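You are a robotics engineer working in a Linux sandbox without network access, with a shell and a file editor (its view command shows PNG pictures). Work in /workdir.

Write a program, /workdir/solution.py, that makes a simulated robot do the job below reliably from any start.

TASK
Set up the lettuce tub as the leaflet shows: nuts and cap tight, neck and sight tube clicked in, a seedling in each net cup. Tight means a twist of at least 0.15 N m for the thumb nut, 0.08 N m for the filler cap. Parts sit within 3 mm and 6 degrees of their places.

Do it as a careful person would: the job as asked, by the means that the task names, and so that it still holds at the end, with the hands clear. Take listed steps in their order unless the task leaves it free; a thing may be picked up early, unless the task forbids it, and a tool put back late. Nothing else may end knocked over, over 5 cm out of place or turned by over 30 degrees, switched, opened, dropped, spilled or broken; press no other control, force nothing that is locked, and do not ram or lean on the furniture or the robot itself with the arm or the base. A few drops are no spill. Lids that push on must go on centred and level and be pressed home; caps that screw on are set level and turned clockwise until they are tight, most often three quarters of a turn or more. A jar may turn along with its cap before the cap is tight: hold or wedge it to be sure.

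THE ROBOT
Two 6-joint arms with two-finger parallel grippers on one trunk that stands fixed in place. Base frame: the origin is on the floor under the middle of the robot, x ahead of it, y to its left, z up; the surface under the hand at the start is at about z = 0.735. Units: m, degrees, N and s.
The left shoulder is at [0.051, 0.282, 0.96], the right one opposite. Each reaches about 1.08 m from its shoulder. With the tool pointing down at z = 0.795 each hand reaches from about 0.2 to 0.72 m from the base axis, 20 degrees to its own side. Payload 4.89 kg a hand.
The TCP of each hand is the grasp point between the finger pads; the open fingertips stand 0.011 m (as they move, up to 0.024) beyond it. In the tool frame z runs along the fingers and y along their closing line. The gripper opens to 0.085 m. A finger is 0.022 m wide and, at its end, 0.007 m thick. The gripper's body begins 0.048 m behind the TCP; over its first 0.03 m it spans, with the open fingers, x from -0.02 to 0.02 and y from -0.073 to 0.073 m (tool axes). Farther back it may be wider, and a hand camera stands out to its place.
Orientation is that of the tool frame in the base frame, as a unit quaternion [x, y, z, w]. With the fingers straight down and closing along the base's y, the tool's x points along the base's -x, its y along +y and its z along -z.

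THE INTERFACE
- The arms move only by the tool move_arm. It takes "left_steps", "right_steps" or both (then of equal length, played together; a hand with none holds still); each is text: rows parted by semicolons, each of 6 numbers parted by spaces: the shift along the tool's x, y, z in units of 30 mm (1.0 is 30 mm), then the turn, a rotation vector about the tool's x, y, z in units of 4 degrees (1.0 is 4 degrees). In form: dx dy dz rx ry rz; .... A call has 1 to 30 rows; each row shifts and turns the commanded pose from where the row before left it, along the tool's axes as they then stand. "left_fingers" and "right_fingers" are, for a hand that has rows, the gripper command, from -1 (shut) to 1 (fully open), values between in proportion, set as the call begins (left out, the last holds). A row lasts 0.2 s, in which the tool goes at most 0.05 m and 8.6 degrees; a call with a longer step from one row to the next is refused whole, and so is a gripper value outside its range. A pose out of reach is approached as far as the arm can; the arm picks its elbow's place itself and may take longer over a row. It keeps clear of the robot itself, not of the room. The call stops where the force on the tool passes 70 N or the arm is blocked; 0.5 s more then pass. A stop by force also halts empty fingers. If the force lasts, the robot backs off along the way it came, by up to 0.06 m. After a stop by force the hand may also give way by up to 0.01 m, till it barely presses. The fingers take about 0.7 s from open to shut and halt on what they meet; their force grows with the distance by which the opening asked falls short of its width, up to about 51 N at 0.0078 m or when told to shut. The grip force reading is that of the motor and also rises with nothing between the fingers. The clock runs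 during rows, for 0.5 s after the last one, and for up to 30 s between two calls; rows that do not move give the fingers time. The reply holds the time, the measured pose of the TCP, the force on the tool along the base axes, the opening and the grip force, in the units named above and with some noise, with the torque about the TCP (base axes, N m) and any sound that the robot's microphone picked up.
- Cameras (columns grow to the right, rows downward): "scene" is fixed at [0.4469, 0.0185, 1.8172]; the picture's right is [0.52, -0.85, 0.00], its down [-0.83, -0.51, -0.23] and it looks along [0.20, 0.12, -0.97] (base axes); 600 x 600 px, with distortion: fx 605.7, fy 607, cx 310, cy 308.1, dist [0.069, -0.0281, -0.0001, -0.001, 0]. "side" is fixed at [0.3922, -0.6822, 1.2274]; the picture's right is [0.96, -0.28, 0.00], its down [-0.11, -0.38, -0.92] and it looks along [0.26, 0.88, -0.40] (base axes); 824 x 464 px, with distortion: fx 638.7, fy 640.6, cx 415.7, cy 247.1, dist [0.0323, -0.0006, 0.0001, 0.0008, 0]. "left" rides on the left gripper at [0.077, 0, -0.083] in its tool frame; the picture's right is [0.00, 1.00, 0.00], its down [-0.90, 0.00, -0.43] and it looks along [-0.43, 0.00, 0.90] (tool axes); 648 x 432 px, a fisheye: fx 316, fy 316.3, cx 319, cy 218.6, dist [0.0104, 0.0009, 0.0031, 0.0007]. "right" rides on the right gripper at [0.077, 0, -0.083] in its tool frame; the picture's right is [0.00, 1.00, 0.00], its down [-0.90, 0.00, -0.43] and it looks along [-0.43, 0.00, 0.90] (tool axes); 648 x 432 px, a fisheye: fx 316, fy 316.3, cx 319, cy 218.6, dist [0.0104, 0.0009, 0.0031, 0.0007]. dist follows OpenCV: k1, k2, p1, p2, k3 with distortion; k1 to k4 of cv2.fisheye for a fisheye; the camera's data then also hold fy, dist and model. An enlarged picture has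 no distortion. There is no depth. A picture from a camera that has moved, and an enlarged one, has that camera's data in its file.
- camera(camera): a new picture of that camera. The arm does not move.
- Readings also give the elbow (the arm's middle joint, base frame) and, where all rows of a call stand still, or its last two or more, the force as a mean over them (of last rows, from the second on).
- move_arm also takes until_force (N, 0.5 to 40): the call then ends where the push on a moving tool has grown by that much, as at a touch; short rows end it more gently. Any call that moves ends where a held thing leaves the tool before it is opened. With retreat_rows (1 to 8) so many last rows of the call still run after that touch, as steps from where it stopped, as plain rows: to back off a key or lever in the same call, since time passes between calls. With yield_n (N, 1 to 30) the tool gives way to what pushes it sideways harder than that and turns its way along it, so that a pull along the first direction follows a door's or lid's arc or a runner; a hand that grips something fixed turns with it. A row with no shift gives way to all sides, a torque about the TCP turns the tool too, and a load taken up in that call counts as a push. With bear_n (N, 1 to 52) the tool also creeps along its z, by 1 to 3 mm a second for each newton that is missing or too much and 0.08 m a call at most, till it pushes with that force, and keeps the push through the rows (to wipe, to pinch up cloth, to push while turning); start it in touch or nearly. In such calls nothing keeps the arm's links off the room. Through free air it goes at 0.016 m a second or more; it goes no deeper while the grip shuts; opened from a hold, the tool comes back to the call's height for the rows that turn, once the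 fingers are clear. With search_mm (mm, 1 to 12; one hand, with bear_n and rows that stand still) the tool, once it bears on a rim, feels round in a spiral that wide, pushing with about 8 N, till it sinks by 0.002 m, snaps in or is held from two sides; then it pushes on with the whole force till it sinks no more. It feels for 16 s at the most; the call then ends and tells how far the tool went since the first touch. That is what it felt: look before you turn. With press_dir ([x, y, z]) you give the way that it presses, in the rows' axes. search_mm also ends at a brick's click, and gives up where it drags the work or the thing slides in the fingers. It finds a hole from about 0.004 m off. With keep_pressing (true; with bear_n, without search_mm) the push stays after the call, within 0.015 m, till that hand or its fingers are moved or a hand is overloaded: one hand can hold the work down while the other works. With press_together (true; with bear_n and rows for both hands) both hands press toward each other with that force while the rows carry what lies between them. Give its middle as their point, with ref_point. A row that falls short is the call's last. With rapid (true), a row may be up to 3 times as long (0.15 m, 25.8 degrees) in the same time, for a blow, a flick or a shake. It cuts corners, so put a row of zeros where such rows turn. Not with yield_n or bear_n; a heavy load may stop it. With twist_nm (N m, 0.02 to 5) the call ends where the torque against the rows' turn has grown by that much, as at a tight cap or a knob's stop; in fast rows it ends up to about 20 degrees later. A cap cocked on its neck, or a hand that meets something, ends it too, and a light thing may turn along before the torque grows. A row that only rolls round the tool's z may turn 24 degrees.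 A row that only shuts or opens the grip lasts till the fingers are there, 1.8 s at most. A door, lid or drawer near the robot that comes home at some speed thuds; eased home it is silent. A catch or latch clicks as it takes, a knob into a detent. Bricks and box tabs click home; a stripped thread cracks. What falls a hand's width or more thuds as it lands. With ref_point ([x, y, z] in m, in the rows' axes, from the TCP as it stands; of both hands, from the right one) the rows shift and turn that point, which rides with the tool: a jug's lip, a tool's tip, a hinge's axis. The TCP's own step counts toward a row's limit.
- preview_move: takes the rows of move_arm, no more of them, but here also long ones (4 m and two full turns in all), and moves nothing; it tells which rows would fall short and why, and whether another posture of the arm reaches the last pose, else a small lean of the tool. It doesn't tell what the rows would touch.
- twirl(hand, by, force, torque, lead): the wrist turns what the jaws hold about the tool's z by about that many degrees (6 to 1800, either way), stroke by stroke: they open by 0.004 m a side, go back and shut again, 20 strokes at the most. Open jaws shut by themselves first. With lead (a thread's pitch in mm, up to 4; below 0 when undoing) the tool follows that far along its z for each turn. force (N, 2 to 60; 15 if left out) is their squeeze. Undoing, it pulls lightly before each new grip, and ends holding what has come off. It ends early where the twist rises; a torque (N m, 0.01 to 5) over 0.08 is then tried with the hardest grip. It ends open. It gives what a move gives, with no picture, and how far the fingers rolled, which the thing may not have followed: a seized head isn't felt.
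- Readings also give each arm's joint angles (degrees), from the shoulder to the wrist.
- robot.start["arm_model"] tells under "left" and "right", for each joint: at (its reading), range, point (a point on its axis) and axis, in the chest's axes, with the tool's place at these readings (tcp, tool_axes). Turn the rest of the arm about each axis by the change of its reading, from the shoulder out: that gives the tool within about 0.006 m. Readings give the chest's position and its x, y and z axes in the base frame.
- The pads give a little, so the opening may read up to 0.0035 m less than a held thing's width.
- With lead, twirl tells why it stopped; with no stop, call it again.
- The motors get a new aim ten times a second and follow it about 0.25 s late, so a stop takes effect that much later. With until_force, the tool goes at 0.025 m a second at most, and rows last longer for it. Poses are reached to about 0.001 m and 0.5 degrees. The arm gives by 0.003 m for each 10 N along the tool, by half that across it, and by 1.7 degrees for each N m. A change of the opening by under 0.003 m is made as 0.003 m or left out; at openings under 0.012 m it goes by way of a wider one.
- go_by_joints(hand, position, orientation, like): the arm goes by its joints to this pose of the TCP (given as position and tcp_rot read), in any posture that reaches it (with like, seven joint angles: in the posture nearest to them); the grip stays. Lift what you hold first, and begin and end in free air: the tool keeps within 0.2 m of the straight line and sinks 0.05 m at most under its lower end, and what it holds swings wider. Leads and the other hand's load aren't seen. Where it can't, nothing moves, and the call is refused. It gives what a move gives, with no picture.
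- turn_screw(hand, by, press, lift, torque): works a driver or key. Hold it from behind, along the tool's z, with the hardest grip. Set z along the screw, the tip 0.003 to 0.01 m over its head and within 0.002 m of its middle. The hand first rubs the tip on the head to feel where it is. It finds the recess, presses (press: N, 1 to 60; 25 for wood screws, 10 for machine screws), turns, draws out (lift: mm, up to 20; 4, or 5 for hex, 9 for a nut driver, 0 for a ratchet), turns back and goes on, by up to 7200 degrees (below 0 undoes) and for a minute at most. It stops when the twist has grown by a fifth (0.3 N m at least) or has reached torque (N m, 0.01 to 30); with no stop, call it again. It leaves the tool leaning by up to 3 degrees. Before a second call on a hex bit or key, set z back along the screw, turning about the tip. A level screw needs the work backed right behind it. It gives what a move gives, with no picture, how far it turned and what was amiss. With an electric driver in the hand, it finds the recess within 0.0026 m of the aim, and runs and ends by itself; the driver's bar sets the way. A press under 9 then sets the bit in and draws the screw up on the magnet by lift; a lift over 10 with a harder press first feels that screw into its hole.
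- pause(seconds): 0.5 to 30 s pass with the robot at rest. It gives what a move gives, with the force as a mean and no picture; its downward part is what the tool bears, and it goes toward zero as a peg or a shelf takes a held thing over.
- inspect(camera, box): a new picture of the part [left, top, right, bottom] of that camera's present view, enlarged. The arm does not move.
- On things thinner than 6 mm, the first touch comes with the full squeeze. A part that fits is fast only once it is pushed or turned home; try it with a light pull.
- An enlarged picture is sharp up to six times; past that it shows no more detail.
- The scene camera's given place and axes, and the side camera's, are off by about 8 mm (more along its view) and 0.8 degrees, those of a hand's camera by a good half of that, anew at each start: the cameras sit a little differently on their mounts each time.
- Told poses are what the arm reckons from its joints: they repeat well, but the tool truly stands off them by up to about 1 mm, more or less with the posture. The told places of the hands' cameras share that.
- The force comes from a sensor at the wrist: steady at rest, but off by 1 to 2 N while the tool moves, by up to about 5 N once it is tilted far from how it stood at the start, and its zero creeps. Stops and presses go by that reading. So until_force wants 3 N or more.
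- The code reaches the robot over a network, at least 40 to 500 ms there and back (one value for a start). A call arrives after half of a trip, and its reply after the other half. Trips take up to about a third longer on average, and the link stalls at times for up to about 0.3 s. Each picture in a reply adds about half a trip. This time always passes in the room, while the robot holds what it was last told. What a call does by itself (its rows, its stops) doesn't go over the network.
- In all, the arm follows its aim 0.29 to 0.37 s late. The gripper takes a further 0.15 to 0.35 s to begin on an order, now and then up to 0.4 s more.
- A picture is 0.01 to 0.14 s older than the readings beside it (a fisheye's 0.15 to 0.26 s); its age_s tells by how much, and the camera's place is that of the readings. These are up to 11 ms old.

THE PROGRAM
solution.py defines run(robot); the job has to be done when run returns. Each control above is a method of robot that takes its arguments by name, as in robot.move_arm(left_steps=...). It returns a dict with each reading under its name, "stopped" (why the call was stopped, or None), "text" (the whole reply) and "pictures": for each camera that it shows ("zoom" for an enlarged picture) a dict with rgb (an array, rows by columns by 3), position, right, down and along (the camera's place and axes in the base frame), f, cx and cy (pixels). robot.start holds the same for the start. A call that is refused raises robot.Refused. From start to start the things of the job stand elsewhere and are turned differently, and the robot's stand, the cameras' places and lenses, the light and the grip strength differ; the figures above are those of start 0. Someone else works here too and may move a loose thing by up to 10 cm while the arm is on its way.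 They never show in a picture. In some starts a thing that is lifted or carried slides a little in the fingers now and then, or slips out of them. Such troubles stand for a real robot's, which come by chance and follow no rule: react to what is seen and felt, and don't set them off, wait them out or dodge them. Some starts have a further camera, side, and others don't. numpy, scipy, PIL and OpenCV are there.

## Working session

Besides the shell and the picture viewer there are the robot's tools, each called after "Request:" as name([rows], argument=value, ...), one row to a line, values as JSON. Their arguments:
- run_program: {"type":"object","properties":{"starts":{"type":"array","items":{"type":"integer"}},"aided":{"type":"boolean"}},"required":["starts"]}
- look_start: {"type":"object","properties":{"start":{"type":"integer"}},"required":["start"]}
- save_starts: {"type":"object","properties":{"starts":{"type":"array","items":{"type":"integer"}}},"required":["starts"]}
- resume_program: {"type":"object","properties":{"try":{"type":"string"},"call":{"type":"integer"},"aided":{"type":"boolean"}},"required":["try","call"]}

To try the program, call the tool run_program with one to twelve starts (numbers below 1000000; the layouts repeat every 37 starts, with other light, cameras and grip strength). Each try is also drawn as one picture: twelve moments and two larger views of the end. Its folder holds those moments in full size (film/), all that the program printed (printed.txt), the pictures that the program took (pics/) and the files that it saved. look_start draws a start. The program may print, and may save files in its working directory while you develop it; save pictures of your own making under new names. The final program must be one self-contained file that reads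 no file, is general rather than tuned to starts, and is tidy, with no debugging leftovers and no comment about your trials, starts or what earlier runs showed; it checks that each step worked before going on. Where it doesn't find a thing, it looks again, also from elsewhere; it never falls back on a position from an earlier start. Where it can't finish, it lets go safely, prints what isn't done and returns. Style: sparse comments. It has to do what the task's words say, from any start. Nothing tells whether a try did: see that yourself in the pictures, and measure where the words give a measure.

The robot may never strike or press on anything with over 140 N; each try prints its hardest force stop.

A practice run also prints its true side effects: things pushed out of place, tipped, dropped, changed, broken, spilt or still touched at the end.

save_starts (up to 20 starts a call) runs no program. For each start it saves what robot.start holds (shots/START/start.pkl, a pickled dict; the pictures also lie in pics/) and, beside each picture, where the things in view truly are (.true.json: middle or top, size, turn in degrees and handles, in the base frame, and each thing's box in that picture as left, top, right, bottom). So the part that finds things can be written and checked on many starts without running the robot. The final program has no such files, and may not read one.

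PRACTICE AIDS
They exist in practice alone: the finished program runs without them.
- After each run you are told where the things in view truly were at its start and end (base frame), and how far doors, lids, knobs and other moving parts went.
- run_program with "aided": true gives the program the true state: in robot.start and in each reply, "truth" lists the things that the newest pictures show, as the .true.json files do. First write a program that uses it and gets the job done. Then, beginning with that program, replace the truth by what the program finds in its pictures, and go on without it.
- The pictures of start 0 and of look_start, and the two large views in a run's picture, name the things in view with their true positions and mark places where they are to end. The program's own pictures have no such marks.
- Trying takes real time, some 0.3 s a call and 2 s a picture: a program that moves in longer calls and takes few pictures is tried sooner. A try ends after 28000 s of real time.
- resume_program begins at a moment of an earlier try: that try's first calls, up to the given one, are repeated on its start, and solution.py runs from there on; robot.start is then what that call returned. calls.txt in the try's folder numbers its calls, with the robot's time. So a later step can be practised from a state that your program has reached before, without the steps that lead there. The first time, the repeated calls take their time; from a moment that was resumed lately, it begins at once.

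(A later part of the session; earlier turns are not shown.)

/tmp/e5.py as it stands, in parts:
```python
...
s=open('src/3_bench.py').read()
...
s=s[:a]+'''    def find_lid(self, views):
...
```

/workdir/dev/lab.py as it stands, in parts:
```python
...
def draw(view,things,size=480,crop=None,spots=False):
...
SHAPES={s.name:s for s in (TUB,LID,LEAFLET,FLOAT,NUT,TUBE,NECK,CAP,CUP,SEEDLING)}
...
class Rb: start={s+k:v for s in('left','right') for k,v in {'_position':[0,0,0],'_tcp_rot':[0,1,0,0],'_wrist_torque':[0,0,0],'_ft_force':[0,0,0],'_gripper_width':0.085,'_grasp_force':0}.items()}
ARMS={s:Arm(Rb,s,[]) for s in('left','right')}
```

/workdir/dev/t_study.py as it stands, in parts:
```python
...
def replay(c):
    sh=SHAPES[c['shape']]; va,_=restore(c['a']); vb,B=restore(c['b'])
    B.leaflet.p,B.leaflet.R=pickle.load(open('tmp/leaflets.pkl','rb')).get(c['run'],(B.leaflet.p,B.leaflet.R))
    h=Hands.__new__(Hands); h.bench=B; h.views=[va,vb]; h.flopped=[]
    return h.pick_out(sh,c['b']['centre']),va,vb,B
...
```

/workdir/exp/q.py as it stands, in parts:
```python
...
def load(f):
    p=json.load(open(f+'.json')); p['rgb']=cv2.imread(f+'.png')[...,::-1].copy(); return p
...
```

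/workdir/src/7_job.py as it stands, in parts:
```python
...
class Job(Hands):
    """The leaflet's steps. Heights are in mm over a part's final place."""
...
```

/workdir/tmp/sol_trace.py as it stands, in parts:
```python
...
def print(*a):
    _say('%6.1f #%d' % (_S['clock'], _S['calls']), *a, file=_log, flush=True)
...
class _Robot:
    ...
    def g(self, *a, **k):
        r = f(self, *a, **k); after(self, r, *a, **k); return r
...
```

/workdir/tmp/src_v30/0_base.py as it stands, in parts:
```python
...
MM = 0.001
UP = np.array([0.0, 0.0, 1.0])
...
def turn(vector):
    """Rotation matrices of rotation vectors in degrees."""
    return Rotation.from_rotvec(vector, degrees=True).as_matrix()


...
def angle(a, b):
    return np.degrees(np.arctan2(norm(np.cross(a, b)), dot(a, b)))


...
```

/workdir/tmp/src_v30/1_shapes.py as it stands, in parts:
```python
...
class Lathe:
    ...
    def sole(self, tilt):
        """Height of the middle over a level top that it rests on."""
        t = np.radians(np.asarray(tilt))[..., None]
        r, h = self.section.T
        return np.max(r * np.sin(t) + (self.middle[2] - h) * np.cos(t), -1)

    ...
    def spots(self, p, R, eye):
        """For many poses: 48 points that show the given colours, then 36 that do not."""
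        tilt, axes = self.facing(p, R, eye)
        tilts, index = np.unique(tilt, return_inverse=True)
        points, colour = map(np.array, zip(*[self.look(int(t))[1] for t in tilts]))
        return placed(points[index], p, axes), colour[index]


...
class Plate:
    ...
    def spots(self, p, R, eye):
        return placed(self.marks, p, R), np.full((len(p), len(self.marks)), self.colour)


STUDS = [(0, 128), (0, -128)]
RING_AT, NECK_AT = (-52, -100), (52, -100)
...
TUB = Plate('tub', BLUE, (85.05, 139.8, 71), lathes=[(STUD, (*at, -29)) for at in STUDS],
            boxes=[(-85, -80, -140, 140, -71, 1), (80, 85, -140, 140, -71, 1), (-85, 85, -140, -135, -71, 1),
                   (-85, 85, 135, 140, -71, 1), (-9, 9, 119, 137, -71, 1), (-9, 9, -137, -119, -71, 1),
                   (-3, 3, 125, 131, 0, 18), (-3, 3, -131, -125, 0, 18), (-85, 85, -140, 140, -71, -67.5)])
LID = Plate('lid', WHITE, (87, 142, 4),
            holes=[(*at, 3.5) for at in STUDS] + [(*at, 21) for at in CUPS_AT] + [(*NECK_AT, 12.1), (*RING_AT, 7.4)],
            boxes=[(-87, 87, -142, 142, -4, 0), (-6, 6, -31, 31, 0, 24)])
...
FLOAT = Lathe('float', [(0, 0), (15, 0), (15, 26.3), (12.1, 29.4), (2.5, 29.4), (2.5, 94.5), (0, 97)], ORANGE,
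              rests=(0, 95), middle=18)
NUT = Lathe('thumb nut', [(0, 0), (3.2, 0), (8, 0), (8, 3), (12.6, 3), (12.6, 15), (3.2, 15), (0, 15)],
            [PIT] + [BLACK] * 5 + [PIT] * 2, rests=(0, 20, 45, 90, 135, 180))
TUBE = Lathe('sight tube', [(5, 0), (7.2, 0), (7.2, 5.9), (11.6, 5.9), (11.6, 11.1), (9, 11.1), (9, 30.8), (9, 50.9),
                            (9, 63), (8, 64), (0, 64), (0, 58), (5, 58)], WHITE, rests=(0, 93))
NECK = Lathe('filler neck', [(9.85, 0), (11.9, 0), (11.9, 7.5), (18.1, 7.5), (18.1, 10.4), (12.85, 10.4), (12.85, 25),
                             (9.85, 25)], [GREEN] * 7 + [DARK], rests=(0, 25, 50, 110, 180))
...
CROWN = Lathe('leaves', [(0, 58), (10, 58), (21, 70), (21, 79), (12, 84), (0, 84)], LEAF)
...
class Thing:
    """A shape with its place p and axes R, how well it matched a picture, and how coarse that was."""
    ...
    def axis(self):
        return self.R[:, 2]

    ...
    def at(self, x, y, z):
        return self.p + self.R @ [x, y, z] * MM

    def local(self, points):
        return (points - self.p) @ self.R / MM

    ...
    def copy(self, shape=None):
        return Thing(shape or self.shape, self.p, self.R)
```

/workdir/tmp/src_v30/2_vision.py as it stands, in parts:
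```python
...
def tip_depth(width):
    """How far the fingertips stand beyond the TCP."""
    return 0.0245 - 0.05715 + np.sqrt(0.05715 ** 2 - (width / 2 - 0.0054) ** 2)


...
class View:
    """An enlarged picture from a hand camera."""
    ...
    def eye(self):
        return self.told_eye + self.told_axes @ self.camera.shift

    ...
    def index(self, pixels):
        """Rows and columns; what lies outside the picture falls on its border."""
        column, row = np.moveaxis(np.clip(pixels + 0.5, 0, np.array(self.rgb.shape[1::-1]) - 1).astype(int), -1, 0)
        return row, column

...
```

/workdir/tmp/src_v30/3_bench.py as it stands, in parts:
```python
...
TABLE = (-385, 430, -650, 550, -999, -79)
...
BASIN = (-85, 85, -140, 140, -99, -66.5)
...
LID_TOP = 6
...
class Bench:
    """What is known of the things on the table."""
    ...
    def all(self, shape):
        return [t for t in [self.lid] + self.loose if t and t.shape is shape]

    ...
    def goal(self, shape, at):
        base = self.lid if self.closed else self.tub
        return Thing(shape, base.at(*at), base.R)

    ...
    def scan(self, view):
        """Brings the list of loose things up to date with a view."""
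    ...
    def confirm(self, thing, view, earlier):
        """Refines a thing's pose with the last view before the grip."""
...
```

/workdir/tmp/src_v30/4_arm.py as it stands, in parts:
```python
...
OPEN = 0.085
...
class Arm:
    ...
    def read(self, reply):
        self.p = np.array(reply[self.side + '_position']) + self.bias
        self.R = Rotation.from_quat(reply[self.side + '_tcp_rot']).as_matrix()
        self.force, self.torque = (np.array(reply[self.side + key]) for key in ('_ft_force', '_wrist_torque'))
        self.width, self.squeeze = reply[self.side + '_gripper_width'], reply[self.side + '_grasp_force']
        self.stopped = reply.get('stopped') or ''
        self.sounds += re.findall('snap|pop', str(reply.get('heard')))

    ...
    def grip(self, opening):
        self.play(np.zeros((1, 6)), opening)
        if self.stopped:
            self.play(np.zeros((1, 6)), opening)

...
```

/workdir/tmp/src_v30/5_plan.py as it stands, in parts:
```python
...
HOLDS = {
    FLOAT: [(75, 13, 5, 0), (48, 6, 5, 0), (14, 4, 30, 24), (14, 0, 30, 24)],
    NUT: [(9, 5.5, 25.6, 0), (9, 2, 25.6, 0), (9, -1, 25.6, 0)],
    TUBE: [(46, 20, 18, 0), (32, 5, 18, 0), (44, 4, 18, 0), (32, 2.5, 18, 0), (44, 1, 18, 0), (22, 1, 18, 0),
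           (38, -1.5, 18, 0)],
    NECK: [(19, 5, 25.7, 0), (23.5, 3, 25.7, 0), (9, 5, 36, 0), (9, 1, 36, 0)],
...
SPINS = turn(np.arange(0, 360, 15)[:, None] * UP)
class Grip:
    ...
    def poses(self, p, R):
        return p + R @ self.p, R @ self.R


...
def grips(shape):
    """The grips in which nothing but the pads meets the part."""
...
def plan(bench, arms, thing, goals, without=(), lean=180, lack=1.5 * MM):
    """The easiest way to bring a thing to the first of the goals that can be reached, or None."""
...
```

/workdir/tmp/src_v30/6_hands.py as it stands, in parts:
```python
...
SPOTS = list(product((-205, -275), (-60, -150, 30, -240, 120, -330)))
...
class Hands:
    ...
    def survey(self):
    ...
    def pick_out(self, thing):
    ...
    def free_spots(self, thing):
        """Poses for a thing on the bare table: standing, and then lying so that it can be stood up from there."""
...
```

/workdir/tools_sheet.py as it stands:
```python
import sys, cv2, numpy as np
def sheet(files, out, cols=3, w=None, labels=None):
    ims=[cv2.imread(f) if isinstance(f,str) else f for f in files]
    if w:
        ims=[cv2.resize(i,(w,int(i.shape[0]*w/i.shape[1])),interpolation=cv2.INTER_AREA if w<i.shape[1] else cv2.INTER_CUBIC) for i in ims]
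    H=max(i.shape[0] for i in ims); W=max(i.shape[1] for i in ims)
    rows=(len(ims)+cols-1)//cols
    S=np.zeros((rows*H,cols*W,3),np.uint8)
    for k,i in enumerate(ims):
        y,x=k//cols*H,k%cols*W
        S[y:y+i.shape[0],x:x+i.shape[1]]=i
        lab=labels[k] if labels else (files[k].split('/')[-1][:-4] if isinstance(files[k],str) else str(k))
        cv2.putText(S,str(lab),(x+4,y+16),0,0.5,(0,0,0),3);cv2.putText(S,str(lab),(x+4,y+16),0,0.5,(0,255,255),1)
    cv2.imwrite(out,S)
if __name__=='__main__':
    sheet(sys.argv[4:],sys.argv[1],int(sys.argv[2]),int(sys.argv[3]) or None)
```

View /workdir/runs/046_start28/film.png

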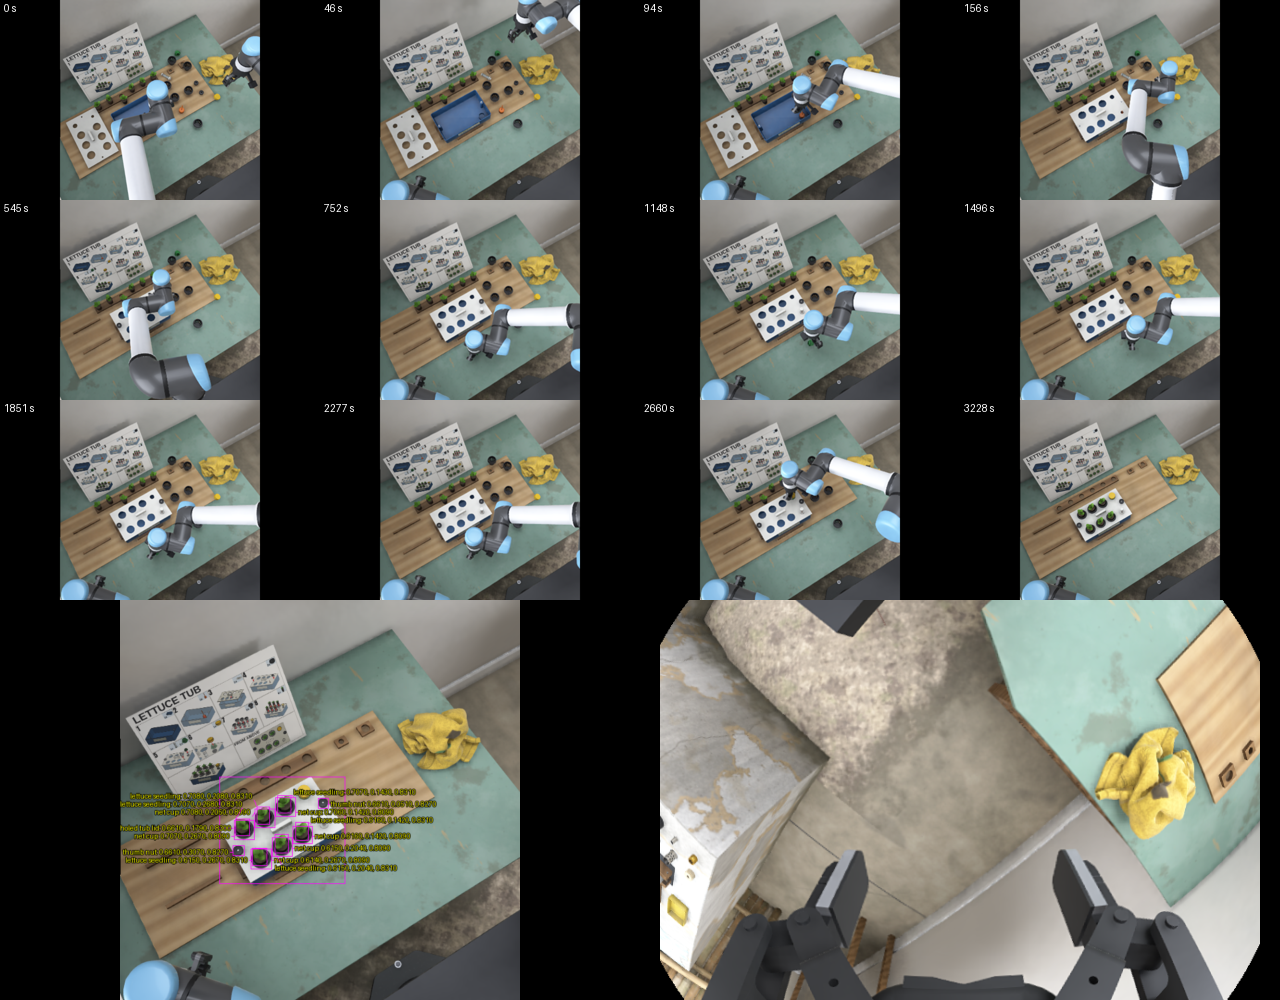

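```bash
cd /workdir && cat > dev/ends.py <<'E'
import sys,glob,re,json,cv2,numpy as np
out=[]
for d in sys.argv[1:]:
    fs=sorted(glob.glob(f'runs/{d}/pics/*_zoom.png'),key=lambda f:int(re.findall(r'(\d+)_zoom',f)[0]))
    js=[json.load(open(f[:-3]+'json')) for f in fs[-12:]]
    k=int(np.argmin([j.get('f',j.get('fx')) for j in js][::-1][:8])); f=fs[-1-k]
    im=cv2.resize(cv2.imread(f),(400,400),interpolation=cv2.INTER_AREA); cv2.putText(im,d[4:],(5,22),0,0.7,(0,0,255),2); out.append(im)
while len(out)%4: out.append(0*out[0])
cv2.imwrite('tmp/s.png',np.vstack([np.hstack(out[i:i+4]) for i in range(0,len(out),4)]))
E
python3 dev/ends.py 046_start{24..33}
```

```text
(no output)
```

View /workdir/tmp/s.png

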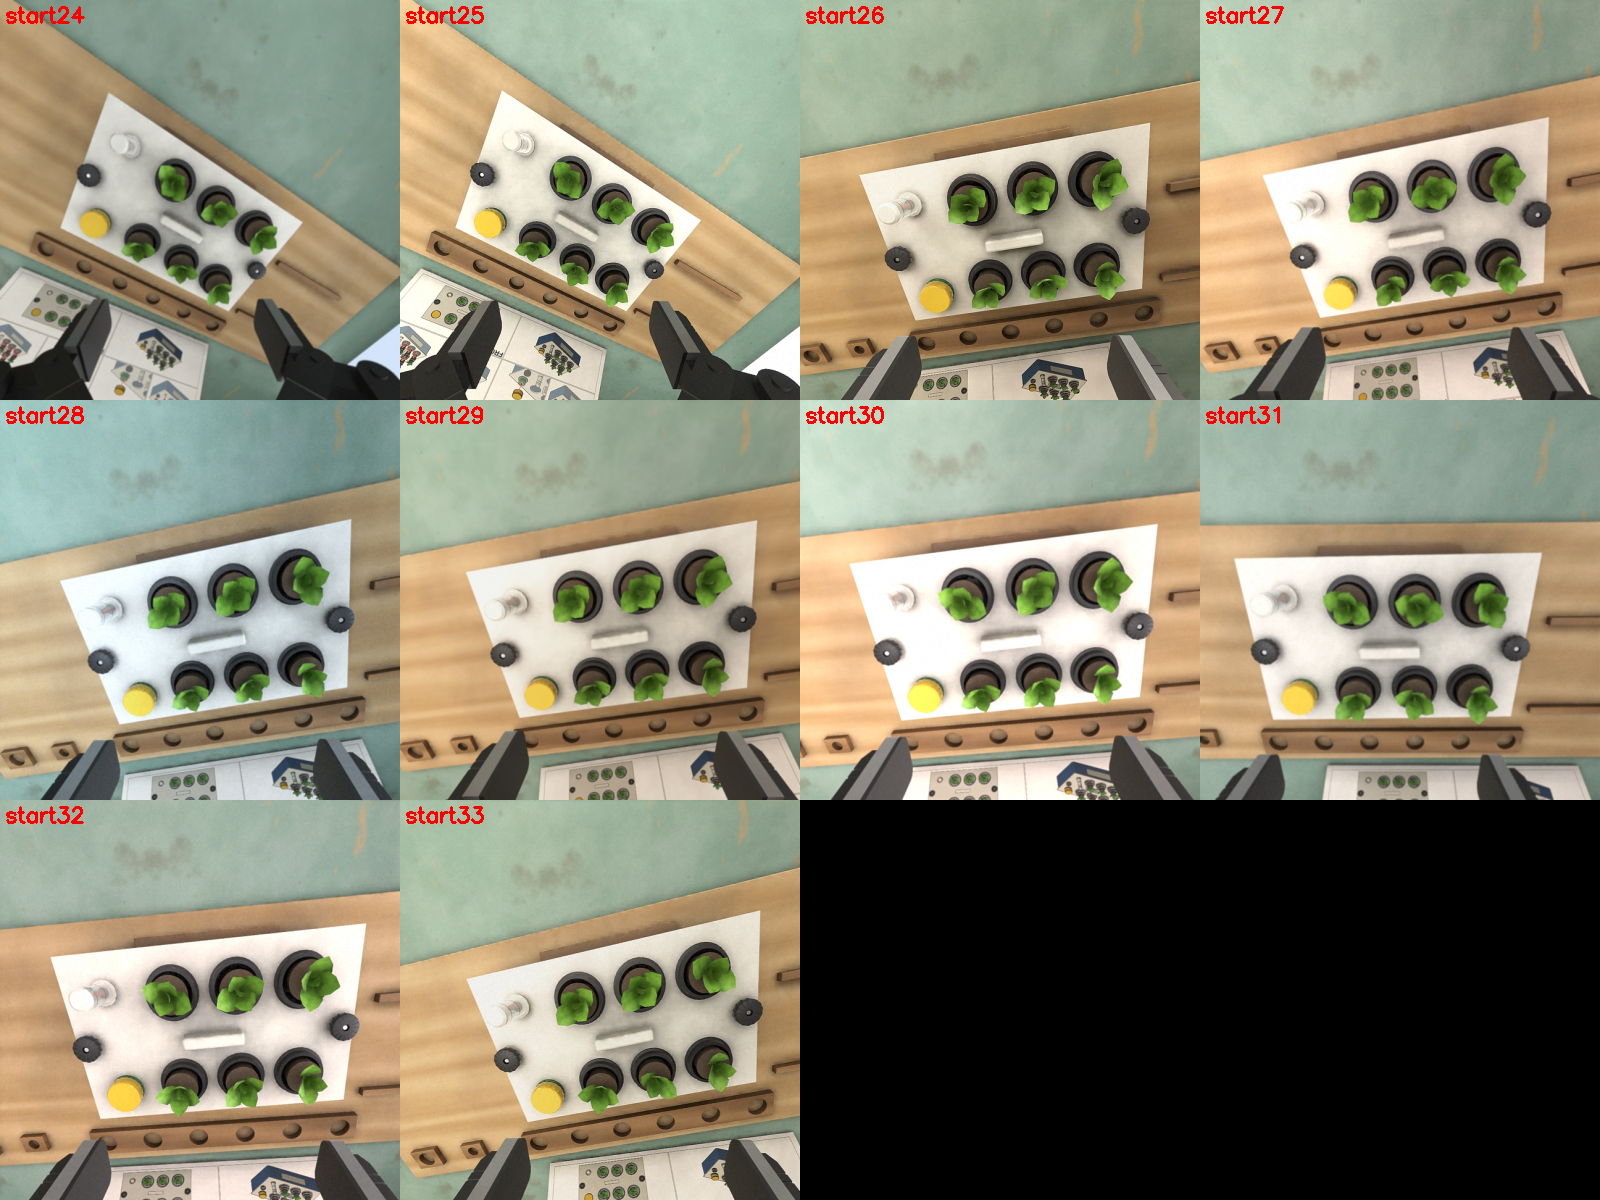

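```bash
cd /workdir && cat > dev/strip.py <<'E'
# strip.py RUN from_s to_s [step] [crop] -> tmp/s.png of the program's own pictures
import sys,glob,re,cv2,numpy as np
d,a,b=sys.argv[1],float(sys.argv[2]),float(sys.argv[3]); step=int(sys.argv[4]) if len(sys.argv)>4 else 1
crop=float(sys.argv[5]) if len(sys.argv)>5 else 0.6
fs=sorted(glob.glob(f'runs/{d}/pics/*_zoom.png'),key=lambda f:int(re.findall(r'(\d+)_zoom',f)[0]))
ts=[(int(l.split()[0]),float(l.split()[1])) for l in open(f'runs/{d}/calls.txt') if 'inspect' in l]
out=[]
for f,(n,t) in [(f,x) for f,x in zip(fs,ts) if a<=x[1]<=b][::step][:48]:
    im=cv2.imread(f); h=im.shape[0]; m=int(h*(1-crop)/2); im=cv2.resize(im[m:h-m,m:h-m],(200,200),interpolation=cv2.INTER_AREA)
    cv2.putText(im,f'#{n} {t:.0f}s',(3,14),0,0.45,(0,0,255),1); out.append(im)
print(len(fs),len(ts),len(out))
while len(out)%8: out.append(0*out[0])
cv2.imwrite('tmp/s.png',np.vstack([np.hstack(out[i:i+8]) for i in range(0,len(out),8)]))
E
python3 dev/strip.py 046_start28 600 1010
```

```text
318 318 40
```

View /workdir/tmp/s.png

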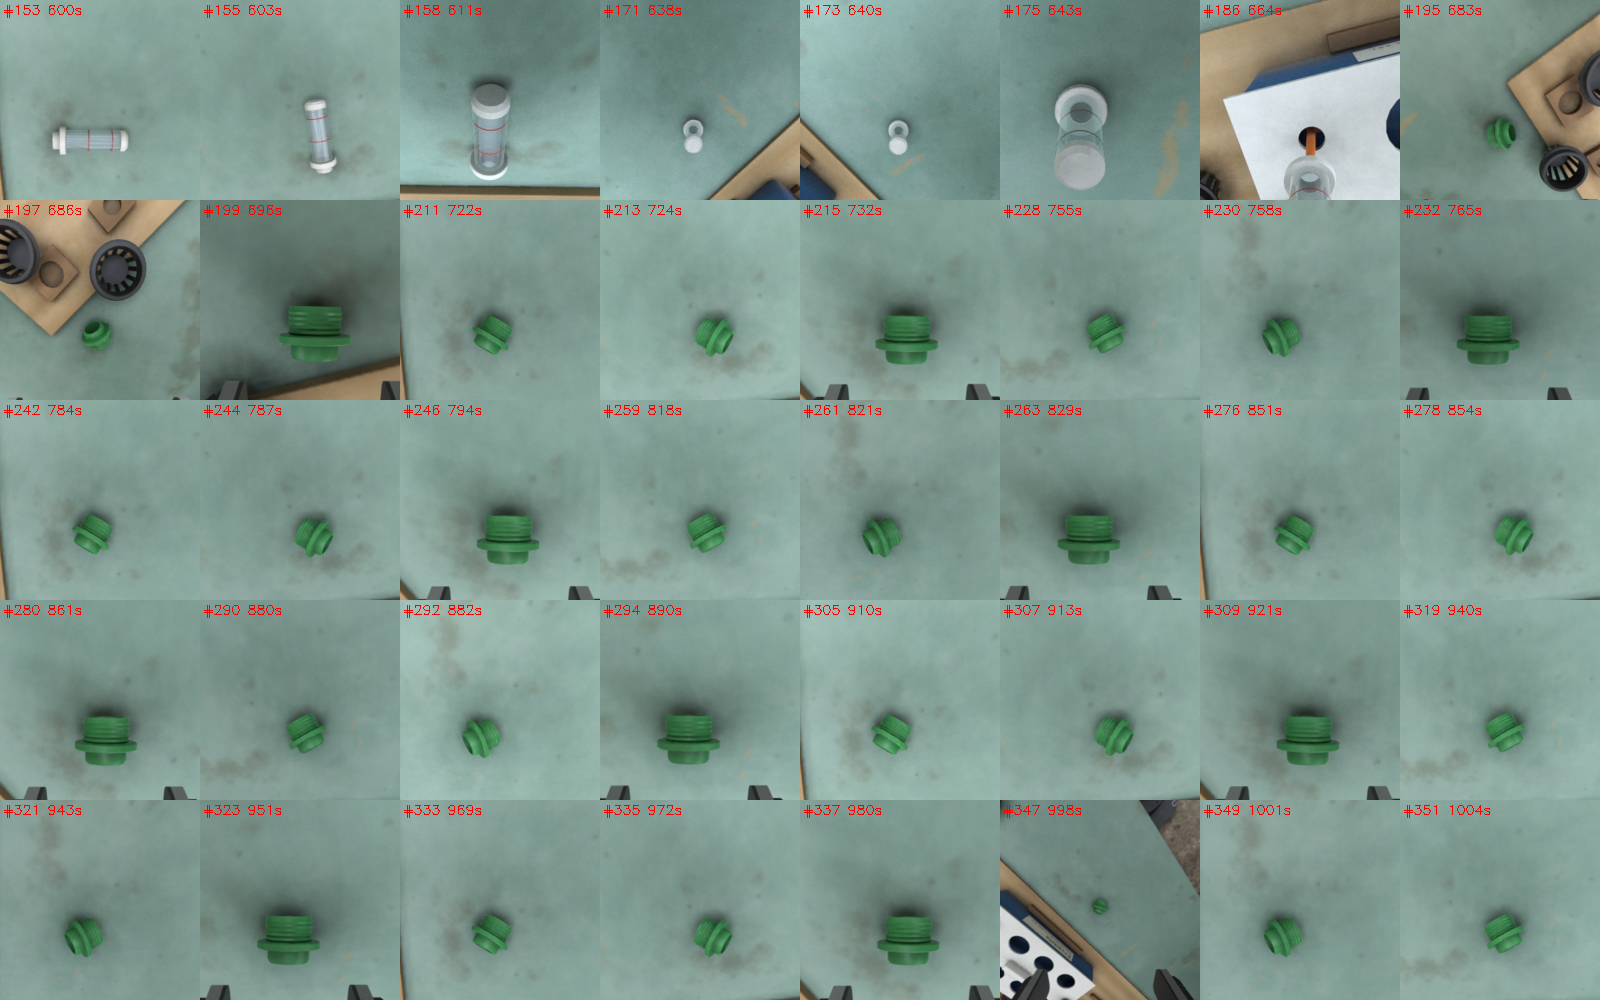

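```bash
cd /workdir && cat dev/lab.py | head -70; cat runs/046_start28/pics/$(ls runs/046_start28/pics | grep zoom.json | head -1); echo; grep inspect runs/046_start28/calls.txt | head -24 | tr '\n' ';'; ls runs/046_start28/pics | head -12 | tr '\n' ' '
```

```text
import sys, glob, pickle, json, time
sys.path.insert(0,'.')
exec(''.join(open(f).read() for f in sorted(glob.glob('/workdir/src/*.py'))))
from tools_sheet import sheet
np.set_printoptions(precision=2,suppress=True,linewidth=170)
def truth(st):
    T=[]
    for c in ('scene','left','right'):
        for t in json.load(open(f'shots/{st}/pics/000_{c}.true.json'))['things']:
            if not any(t['centre']==u['centre'] for u in T): T.append(t)
    return T
def draw(view,things,size=480,crop=None,spots=False):
    im=np.clip(view.rgb[...,::-1],0,255).astype(np.uint8).copy()
    im[view.blind]=im[view.blind]*0.7+np.array([60,0,0])
    k=size/im.shape[0]; o=np.zeros(2)
    if crop is not None:
        uv=view.project(crop.shape.edges(crop.p,crop.R,view.eye)[0]); lo,hi=uv.min(0),uv.max(0); r=(hi-lo).max()*0.7; k=size/2/r; o=(lo+hi)/2-r
    M=np.array([[k,0,-k*o[0]],[0,k,-k*o[1]]]); im=cv2.warpAffine(im,M,(size,size),flags=cv2.INTER_CUBIC if k>1 else cv2.INTER_LINEAR)
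    for t in things:
        X,T,N,C=t.shape.edges(t.p,t.R,view.eye)
        for p,n in zip(view.project(X),norm(N)):
            if np.abs(p).max()<1e4: cv2.circle(im,tuple(np.round((M@[*p,1])*16).astype(int)),12,(255,0,255) if n>0 else (255,255,0),-1,cv2.LINE_AA,4)
        if crop is None:
            p=M@[*view.project(t.middle),1]
            if np.abs(p).max()<1e4: cv2.putText(im,'%s %.2f'%(t.shape.name.split()[-1][:4],t.score),tuple(p.astype(int)),0,0.4,(0,0,255),1,cv2.LINE_AA)
    return im
def draw_match(view,t,reach,size=640,crop=None,gain=1):
    im=draw(view,[],size,crop); k=size/view.rgb.shape[0]; o=np.zeros(2)
    if crop is not None:
        uv=view.project(crop.shape.edges(crop.p,crop.R,view.eye)[0]); lo,hi=uv.min(0),uv.max(0); r=(hi-lo).max()*0.7; k=size/2/r; o=(lo+hi)/2-r
    X,n,w,_=match(t,view,reach); g=dot(n,X-view.eye)
    a=(view.project(X)-o)*k; b=(view.project(X-gain*g[:,None]*n)-o)*k
    for p,q,ww in zip(a,b,w):
        P,Q=[tuple(np.round(z*16).astype(int)) for z in(p,q)]; col=(0,255,255) if ww>.5 else (0,128,255) if ww>.2 else (0,0,255)
        cv2.circle(im,P,12,(255,0,255),-1,cv2.LINE_AA,4)
        if ww>0: cv2.line(im,P,Q,col,1,cv2.LINE_AA,4)
    return im
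PAL=np.array([(60,60,60),(0,0,0),(30,70,130),(60,230,120),(0,130,0),(0,255,255),(0,128,255),(255,255,255),(255,60,0)])
def evmap(v):
    e=v.evidence[:9]/255*~v.blind; e[DARK]*=0.6; k=e.argmax(0); m=e.max(0)[...,None]
    return (PAL[k]*m+np.array([200,150,200])*(1-m)).astype(np.uint8)
def load11(st):
    cal=pickle.load(open('tmp/cal.pkl','rb')); casts=pickle.load(open('tmp/casts.pkl','rb')); cams={}
    for side in ('left','right'):
        cam=cams[side]=Camera(); cam.shift,cam.twist,c,R=cal[st,side]; cam.cast=casts[st,side]
    L=pickle.load(open(f'runs/011_start{st}/log.pkl','rb'))
    return (lambda i: View(L[i]['pic'],cams[L[i]['side']],L[i]['w'])), Thing(TUB,*cal[st,'left'][2:])
SHAPES={s.name:s for s in (TUB,LID,LEAFLET,FLOAT,NUT,TUBE,NECK,CAP,CUP,SEEDLING)}
def records(run):
    out={}
    with open(f'/workdir/runs/{run}/views.pkl','rb') as f:
        while True:
            try: r=pickle.load(f); out[r['n']]=r
            except EOFError: return out
def mk(t):
    if not t: return None
    x=Thing(SHAPES[t[0]],t[1],t[2]); x.score,x.grain=t[3:5]; return x
def restore(r,state=None):
    s=state or r['state']; cam=Camera(); cam.shift,cam.twist,cam.cast,bias,load=s['cams'][r['side']]
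    pic=dict(r['pic']); pic['rgb']=cv2.imdecode(pic['rgb'],1); v=View(pic,cam,r['w']); v.n=r['n']; v.load=mk(load); v.truth=r['truth']
    b=s['bench']; B=None
    if b:
        B=Bench(mk(b['tub'])); B.lid=mk(b['lid']); B.leaflet=mk(b['leaflet']); B.loose=[mk(t) for t in b['loose']]
        B.fitted=[B.lid if t[0]=='lid' else mk(t) for t in b['fitted']]
    return v,B
class Rb: start={s+k:v for s in('left','right') for k,v in {'_position':[0,0,0],'_tcp_rot':[0,1,0,0],'_wrist_torque':[0,0,0],'_ft_force':[0,0,0],'_gripper_width':0.085,'_grasp_force':0}.items()}
ARMS={s:Arm(Rb,s,[]) for s in('left','right')}
{"position": [0.5847, 0.2107, 1.1823], "right": [0.1358, 0.9908, -0.002], "down": [0.8951, -0.1219, 0.429], "along": [0.4247, -0.06, -0.9033], "f": 254.4, "cx": 341.4, "cy": 396.7, "age_s": 0.251}
3 4.1 s inspect;5 5.9 s inspect;7 8.8 s inspect;9 11.1 s inspect;11 14.2 s inspect;13 16.3 s inspect;15 19.3 s inspect;17 21.8 s inspect;19 24.1 s inspect;22 30.5 s inspect;24 33.4 s inspect;26 35.7 s inspect;28 38.6 s inspect;30 40.9 s inspect;32 44.2 s inspect;34 46.5 s inspect;36 49.0 s inspect;38 51.3 s inspect;40 63.5 s inspect;42 66.2 s inspect;44 70.3 s inspect;57 96.2 s inspect;59 98.9 s inspect;62 105.0 s inspect;000_left.json 000_left.png 000_right.json 000_right.png 000_scene.json 000_scene.png 000_side.json 000_side.png 003_zoom.json 003_zoom.png 006_zoom.json 006_zoom.png 
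```

```bash
cd /workdir && python3 dev/strip.py 046_start33 560 1120
```

```text
183 183 48
```

View /workdir/tmp/s.png

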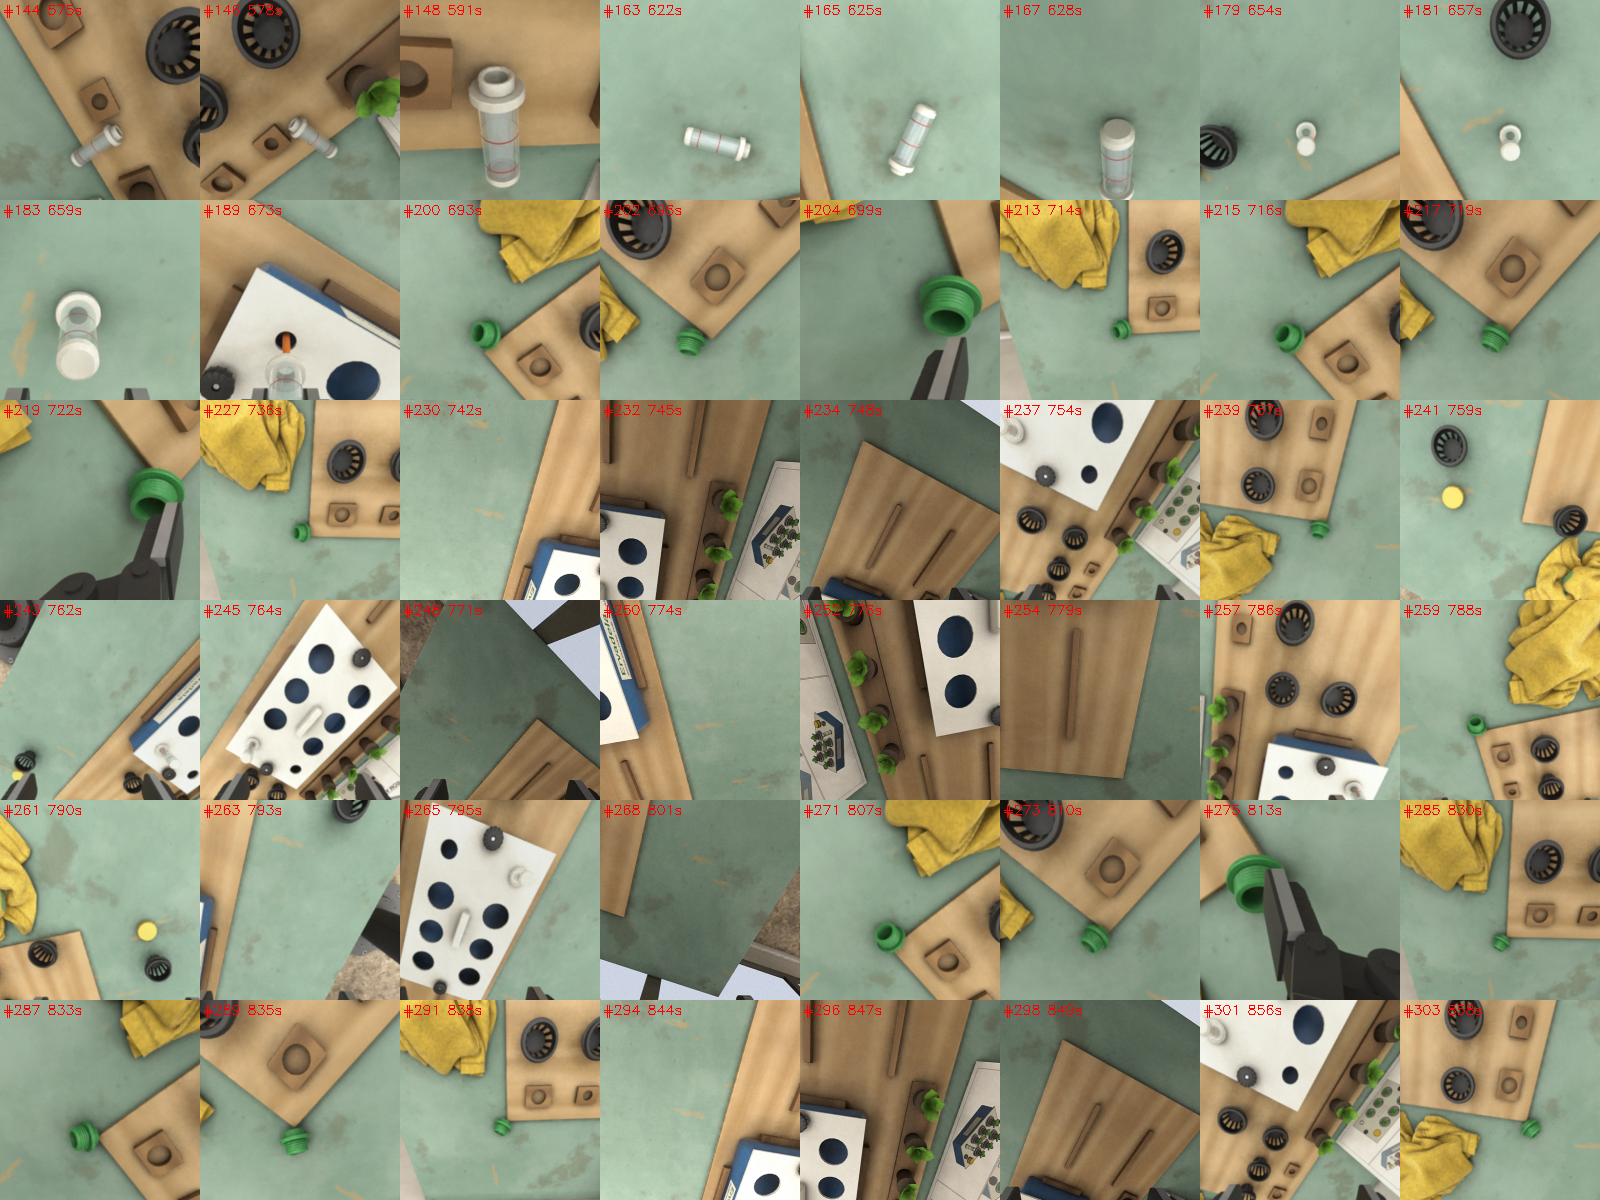

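```bash
cd /workdir && cat > dev/replay.py <<'E'
exec(open('dev/lab.py').read())
class Replay:
    def __init__(s,run):
        fs=sorted(glob.glob(f'runs/{run}/pics/*_zoom.png'),key=lambda f:int(re.findall(r'(\d+)_zoom',f)[0]))
        ns=[int(l.split()[0]) for l in open(f'runs/{run}/calls.txt') if 'inspect' in l]
        s.files=dict(zip(ns,fs)); s.ns=ns
        class R: start=Rb.start
        s.job=job=Job(R); it=iter(ns)
        job.view=lambda *a,**k: s.view(next(it),job.arm.side)
        job.park=lambda: None
        job.survey()
    def view(s,n,side='right',w=OPEN):
        f=s.files[n]; pic=json.load(open(f[:-3]+'json')); pic['rgb']=cv2.imread(f)[...,::-1]
        return View(pic,getattr(s.job,side).camera,w)
    def close(s):
        b=s.job.bench; b.lid=b.goal(LID,(0,0,LID_TOP)); b.fitted=[Thing(FLOAT,b.tub.at(*RING_AT,BASIN[5]),b.tub.R),b.lid]
        b.fitted+=[b.goal(NUT,(*at,-.2)) for at in STUDS]+[b.goal(TUBE,(*RING_AT,-5.9))]
        b.loose=[t for t in b.loose if t.shape not in (FLOAT,NUT,TUBE)]
def tell(b,t): return f'{t.shape.name} @{b.tub.local(t.middle).round(1)} tilt {t.tilt:.1f} az {np.degrees(np.arctan2(t.axis[1],t.axis[0])):.0f} s{t.score:.2f}'
def tellway(b,w): return w and f'{w.arm.side} h{w.grip.height/MM:.1f} w{w.grip.width/MM:.0f} open{w.grip.opening/MM:.0f} lean{w.grip.lean} lack{w.grip.lack/MM:.1f} cost{w.cost:.2f} tooltilt {angle(w.grip.poses(w.thing.p,w.thing.R)[1][:,2],-UP):.0f} -> {tell(b,w.goal)}'
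E
cat > dev/t_neck.py <<'E'
exec(open('dev/replay.py').read())
r=Replay(sys.argv[1]); r.close(); job=r.job; b=job.bench; print(b.tub.p)
ims=[]
for n in map(int,sys.argv[2:]):
    i=r.ns.index(n); vs=job.views=[r.view(n),r.view(r.ns[i+1])]
    b.loose=[t for t in b.loose if t.shape is not NECK]; b.scan(vs[0])
    t=job.pick_out(b.all(NECK)[0]); print(n,tell(b,t)); ims+=[draw(v,[t],260,t) for v in vs]
    for lack,br in ((1.5*MM,[]),(6*MM,[CROWN])):
        print('  ',lack,tellway(b,w:=plan(b,job.arms,t,job.free_spots(t),br,lack=lack)))
    v=r.view(r.ns[i+2],w=0.04); t2=t.copy(); b.loose.remove(t)
    try: b.confirm(t2,v,vs); print('   confirm',tell(b,t2))
    except Trouble as e: print('  ',e)
    ims.append(draw(v,[t2],260,t2))
while len(ims)%6: ims.append(0*ims[0])
cv2.imwrite('tmp/s.png',np.vstack([np.hstack(ims[i:i+6]) for i in range(0,len(ims),6)]))
E
python3 dev/t_neck.py 046_start28 195 211 228 242 259 276
```

```text
[0.66 0.18 0.81]
195 filler neck @[ 241.1 -390.   -62.9] tilt 110.9 az -16 s0.90
   0.0015 right h9.0 w36 open49 lean110 lack0.0 cost6.06 tooltilt 1 -> filler neck @[-205.   -60.   -62.6] tilt 110.0 az -120 s0.00
   0.006 right h9.0 w36 open49 lean110 lack0.0 cost6.06 tooltilt 1 -> filler neck @[-205.   -60.   -62.6] tilt 110.0 az -120 s0.00
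   confirm filler neck @[ 241.3 -389.3  -62.9] tilt 111.0 az -17 s0.98
211 filler neck @[-205.5  -60.6  -62.5] tilt 113.2 az -120 s0.92
   0.0015 right h9.0 w36 open49 lean110 lack0.0 cost4.78 tooltilt 3 -> filler neck @[-205.    30.   -62.6] tilt 110.0 az -150 s0.00
   0.006 right h9.0 w36 open49 lean110 lack0.0 cost4.78 tooltilt 3 -> filler neck @[-205.    30.   -62.6] tilt 110.0 az -150 s0.00
   confirm filler neck @[-205.1  -60.7  -62.6] tilt 112.3 az -120 s0.99
228 filler neck @[-204.8   29.2  -62.4] tilt 113.7 az -151 s0.90
   0.0015 right h9.0 w36 open49 lean110 lack0.0 cost4.78 tooltilt 4 -> filler neck @[-205.   -60.   -62.6] tilt 110.0 az -120 s0.00
   0.006 right h9.0 w36 open49 lean110 lack0.0 cost4.78 tooltilt 4 -> filler neck @[-205.   -60.   -62.6] tilt 110.0 az -120 s0.00
   confirm filler neck @[-204.6   28.7  -62.5] tilt 112.7 az -150 s1.00
242 filler neck @[-204.9  -60.2  -62.5] tilt 113.2 az -121 s0.81
   0.0015 right h9.0 w36 open49 lean110 lack0.0 cost4.78 tooltilt 3 -> filler neck @[-205.    30.   -62.6] tilt 110.0 az -150 s0.00
   0.006 right h9.0 w36 open49 lean110 lack0.0 cost4.78 tooltilt 3 -> filler neck @[-205.    30.   -62.6] tilt 110.0 az -150 s0.00
   confirm filler neck @[-204.8  -60.2  -62.5] tilt 112.7 az -121 s1.00
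259 filler neck @[-205.6   29.9  -62.5] tilt 112.8 az -151 s0.91
   0.0015 right h9.0 w36 open49 lean110 lack0.0 cost4.76 tooltilt 3 -> filler neck @[-205.   -60.   -62.6] tilt 110.0 az -120 s0.00
   0.006 right h9.0 w36 open49 lean110 lack0.0 cost4.76 tooltilt 3 -> filler neck @[-205.   -60.   -62.6] tilt 110.0 az -120 s0.00
   confirm filler neck @[-205.4   29.7  -62.5] tilt 112.5 az -150 s1.00
276 filler neck @[-206.2  -60.   -62.4] tilt 113.6 az -121 s0.81
   0.0015 right h9.0 w36 open49 lean110 lack0.0 cost4.79 tooltilt 4 -> filler neck @[-205.    30.   -62.6] tilt 110.0 az -150 s0.00
   0.006 right h9.0 w36 open49 lean110 lack0.0 cost4.79 tooltilt 4 -> filler neck @[-205.    30.   -62.6] tilt 110.0 az -150 s0.00
   confirm filler neck @[-206.   -60.3  -62.5] tilt 112.7 az -120 s0.98
```

View /workdir/tmp/s.png

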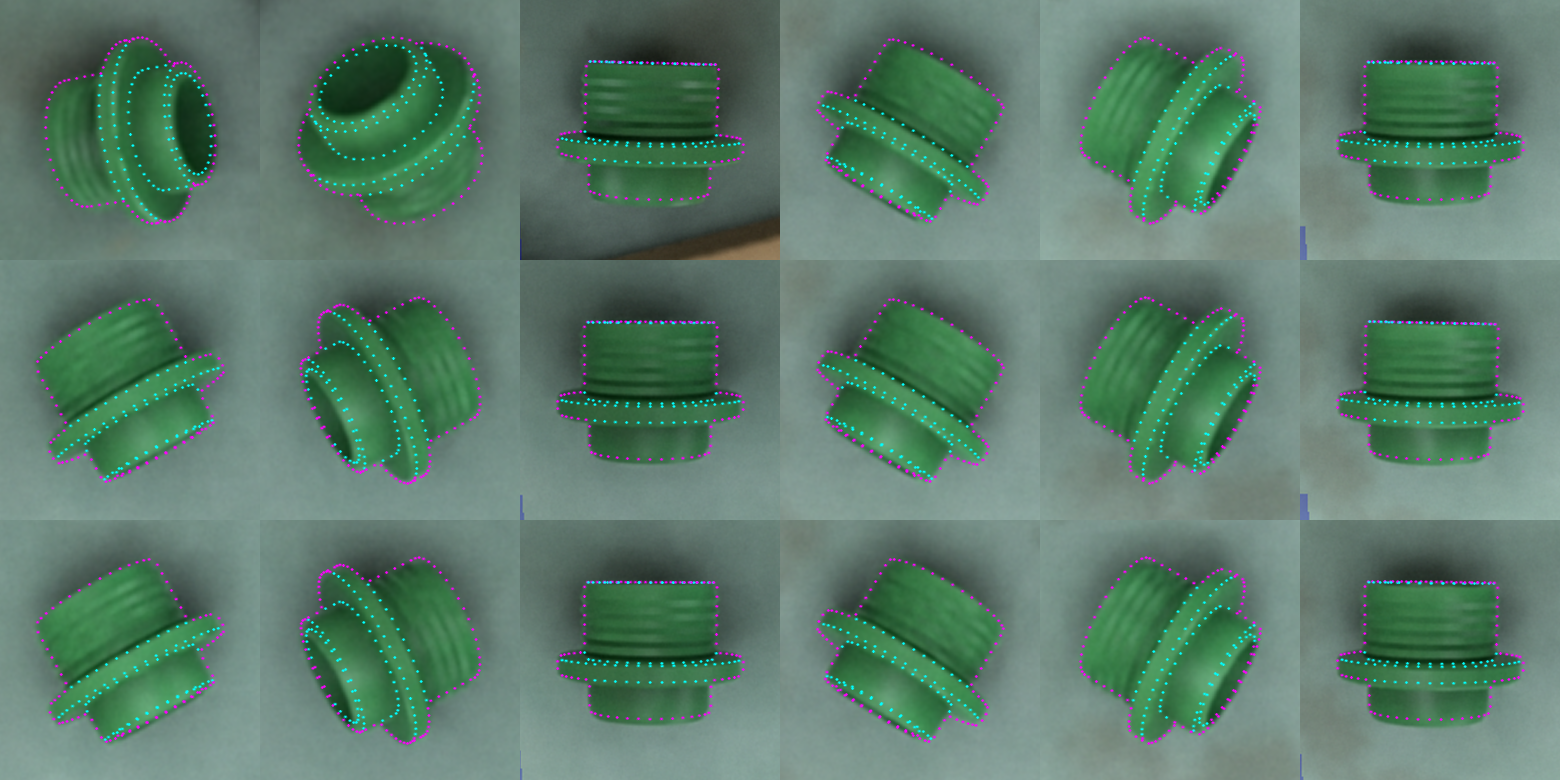

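```bash
cd /workdir && cat > dev/t_stand.py <<'E'
exec(open('dev/replay.py').read())
import os
if os.environ.get('X'): exec(os.environ['X'])
def bench_at(x,y):
    b=Bench(Thing(TUB,np.array([x,y,0.814]),np.eye(3))); b.lid=b.goal(LID,(0,0,LID_TOP)); b.fitted=[b.lid]; return b
arms=[ARMS['right'],ARMS['left']]
shape=SHAPES[sys.argv[1]]
for x,y in eval(sys.argv[3]) if len(sys.argv)>3 else [(0.66,0.18)]:
  b=bench_at(x,y); spots=[b.tub.at(x,y,TABLE[5]) for x,y in SPOTS[:5]]; standing=[Thing(shape,p,np.eye(3)) for p in spots]
  for tilt in eval(sys.argv[2]):
    row=[]
    for R in SPINS[::2]@turn([0,tilt,0]):
        t=Thing(shape,spots[0]+shape.sole(tilt)*UP-R@shape.middle,R); w=plan(b,arms,t,standing)
        row.append('%s%.0f/%d:%.1f'%(w.arm.side[0],w.grip.height/MM,w.grip.lean,w.cost) if w else '-')
    print((x,y),tilt,' '.join(row))
E
python3 dev/t_stand.py 'filler neck' 'range(106,119,2)'; python3 - <<'E'
exec(open('dev/lab.py').read())
for h in HOLDS[NECK]: print(h, sorted({g.lean for g in grips(NECK) if abs(g.height/MM-h[0])<.01 and abs((g.p[2]-g.height)/g.R[2,2]+tip_depth(g.width)-h[1]*MM)<1e-5 and g.lean>=0 and g.lean!=90}))
E
```

```text
(0.66, 0.18) 106 - - l24/63:7.2 l24/-45:6.1 l24/63:6.5 l24/63:6.8 l24/63:6.3 r24/63:6.2 l24/-45:6.1 l24/-45:6.0 r24/-45:6.2 -
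(0.66, 0.18) 108 - - l24/63:8.2 l24/-45:6.7 l24/63:6.8 - l24/63:6.6 r24/63:6.5 r24/63:6.5 r24/63:6.5 r9/-45:7.2 -
(0.66, 0.18) 110 - - - l24/63:7.5 l24/63:7.6 - l24/63:7.3 r24/63:7.2 r24/63:7.1 r24/63:7.2 r9/-45:7.6 -
(0.66, 0.18) 112 - - - l24/63:9.7 l24/63:9.9 - l24/63:9.5 r24/63:9.4 r24/63:9.3 r24/63:9.4 - -
(0.66, 0.18) 114 - - - - - - - - - - - -
(0.66, 0.18) 116 - - - - - - - - - - - -
(0.66, 0.18) 118 - - - - - - - - - - - -
(19, 5, 25.7, 0) [0, 10, 20]
(23.5, 3, 25.7, 0) [0, 10, 20, 32, 45, 55, 63, 72]
(9, 5, 36, 0) [0, 10, 20, 32, 45, 55, 63, 72, 110, 125, 138]
(9, 1, 36, 0) [0, 10, 20, 32, 45, 55, 63, 72, 110, 125, 138]
```

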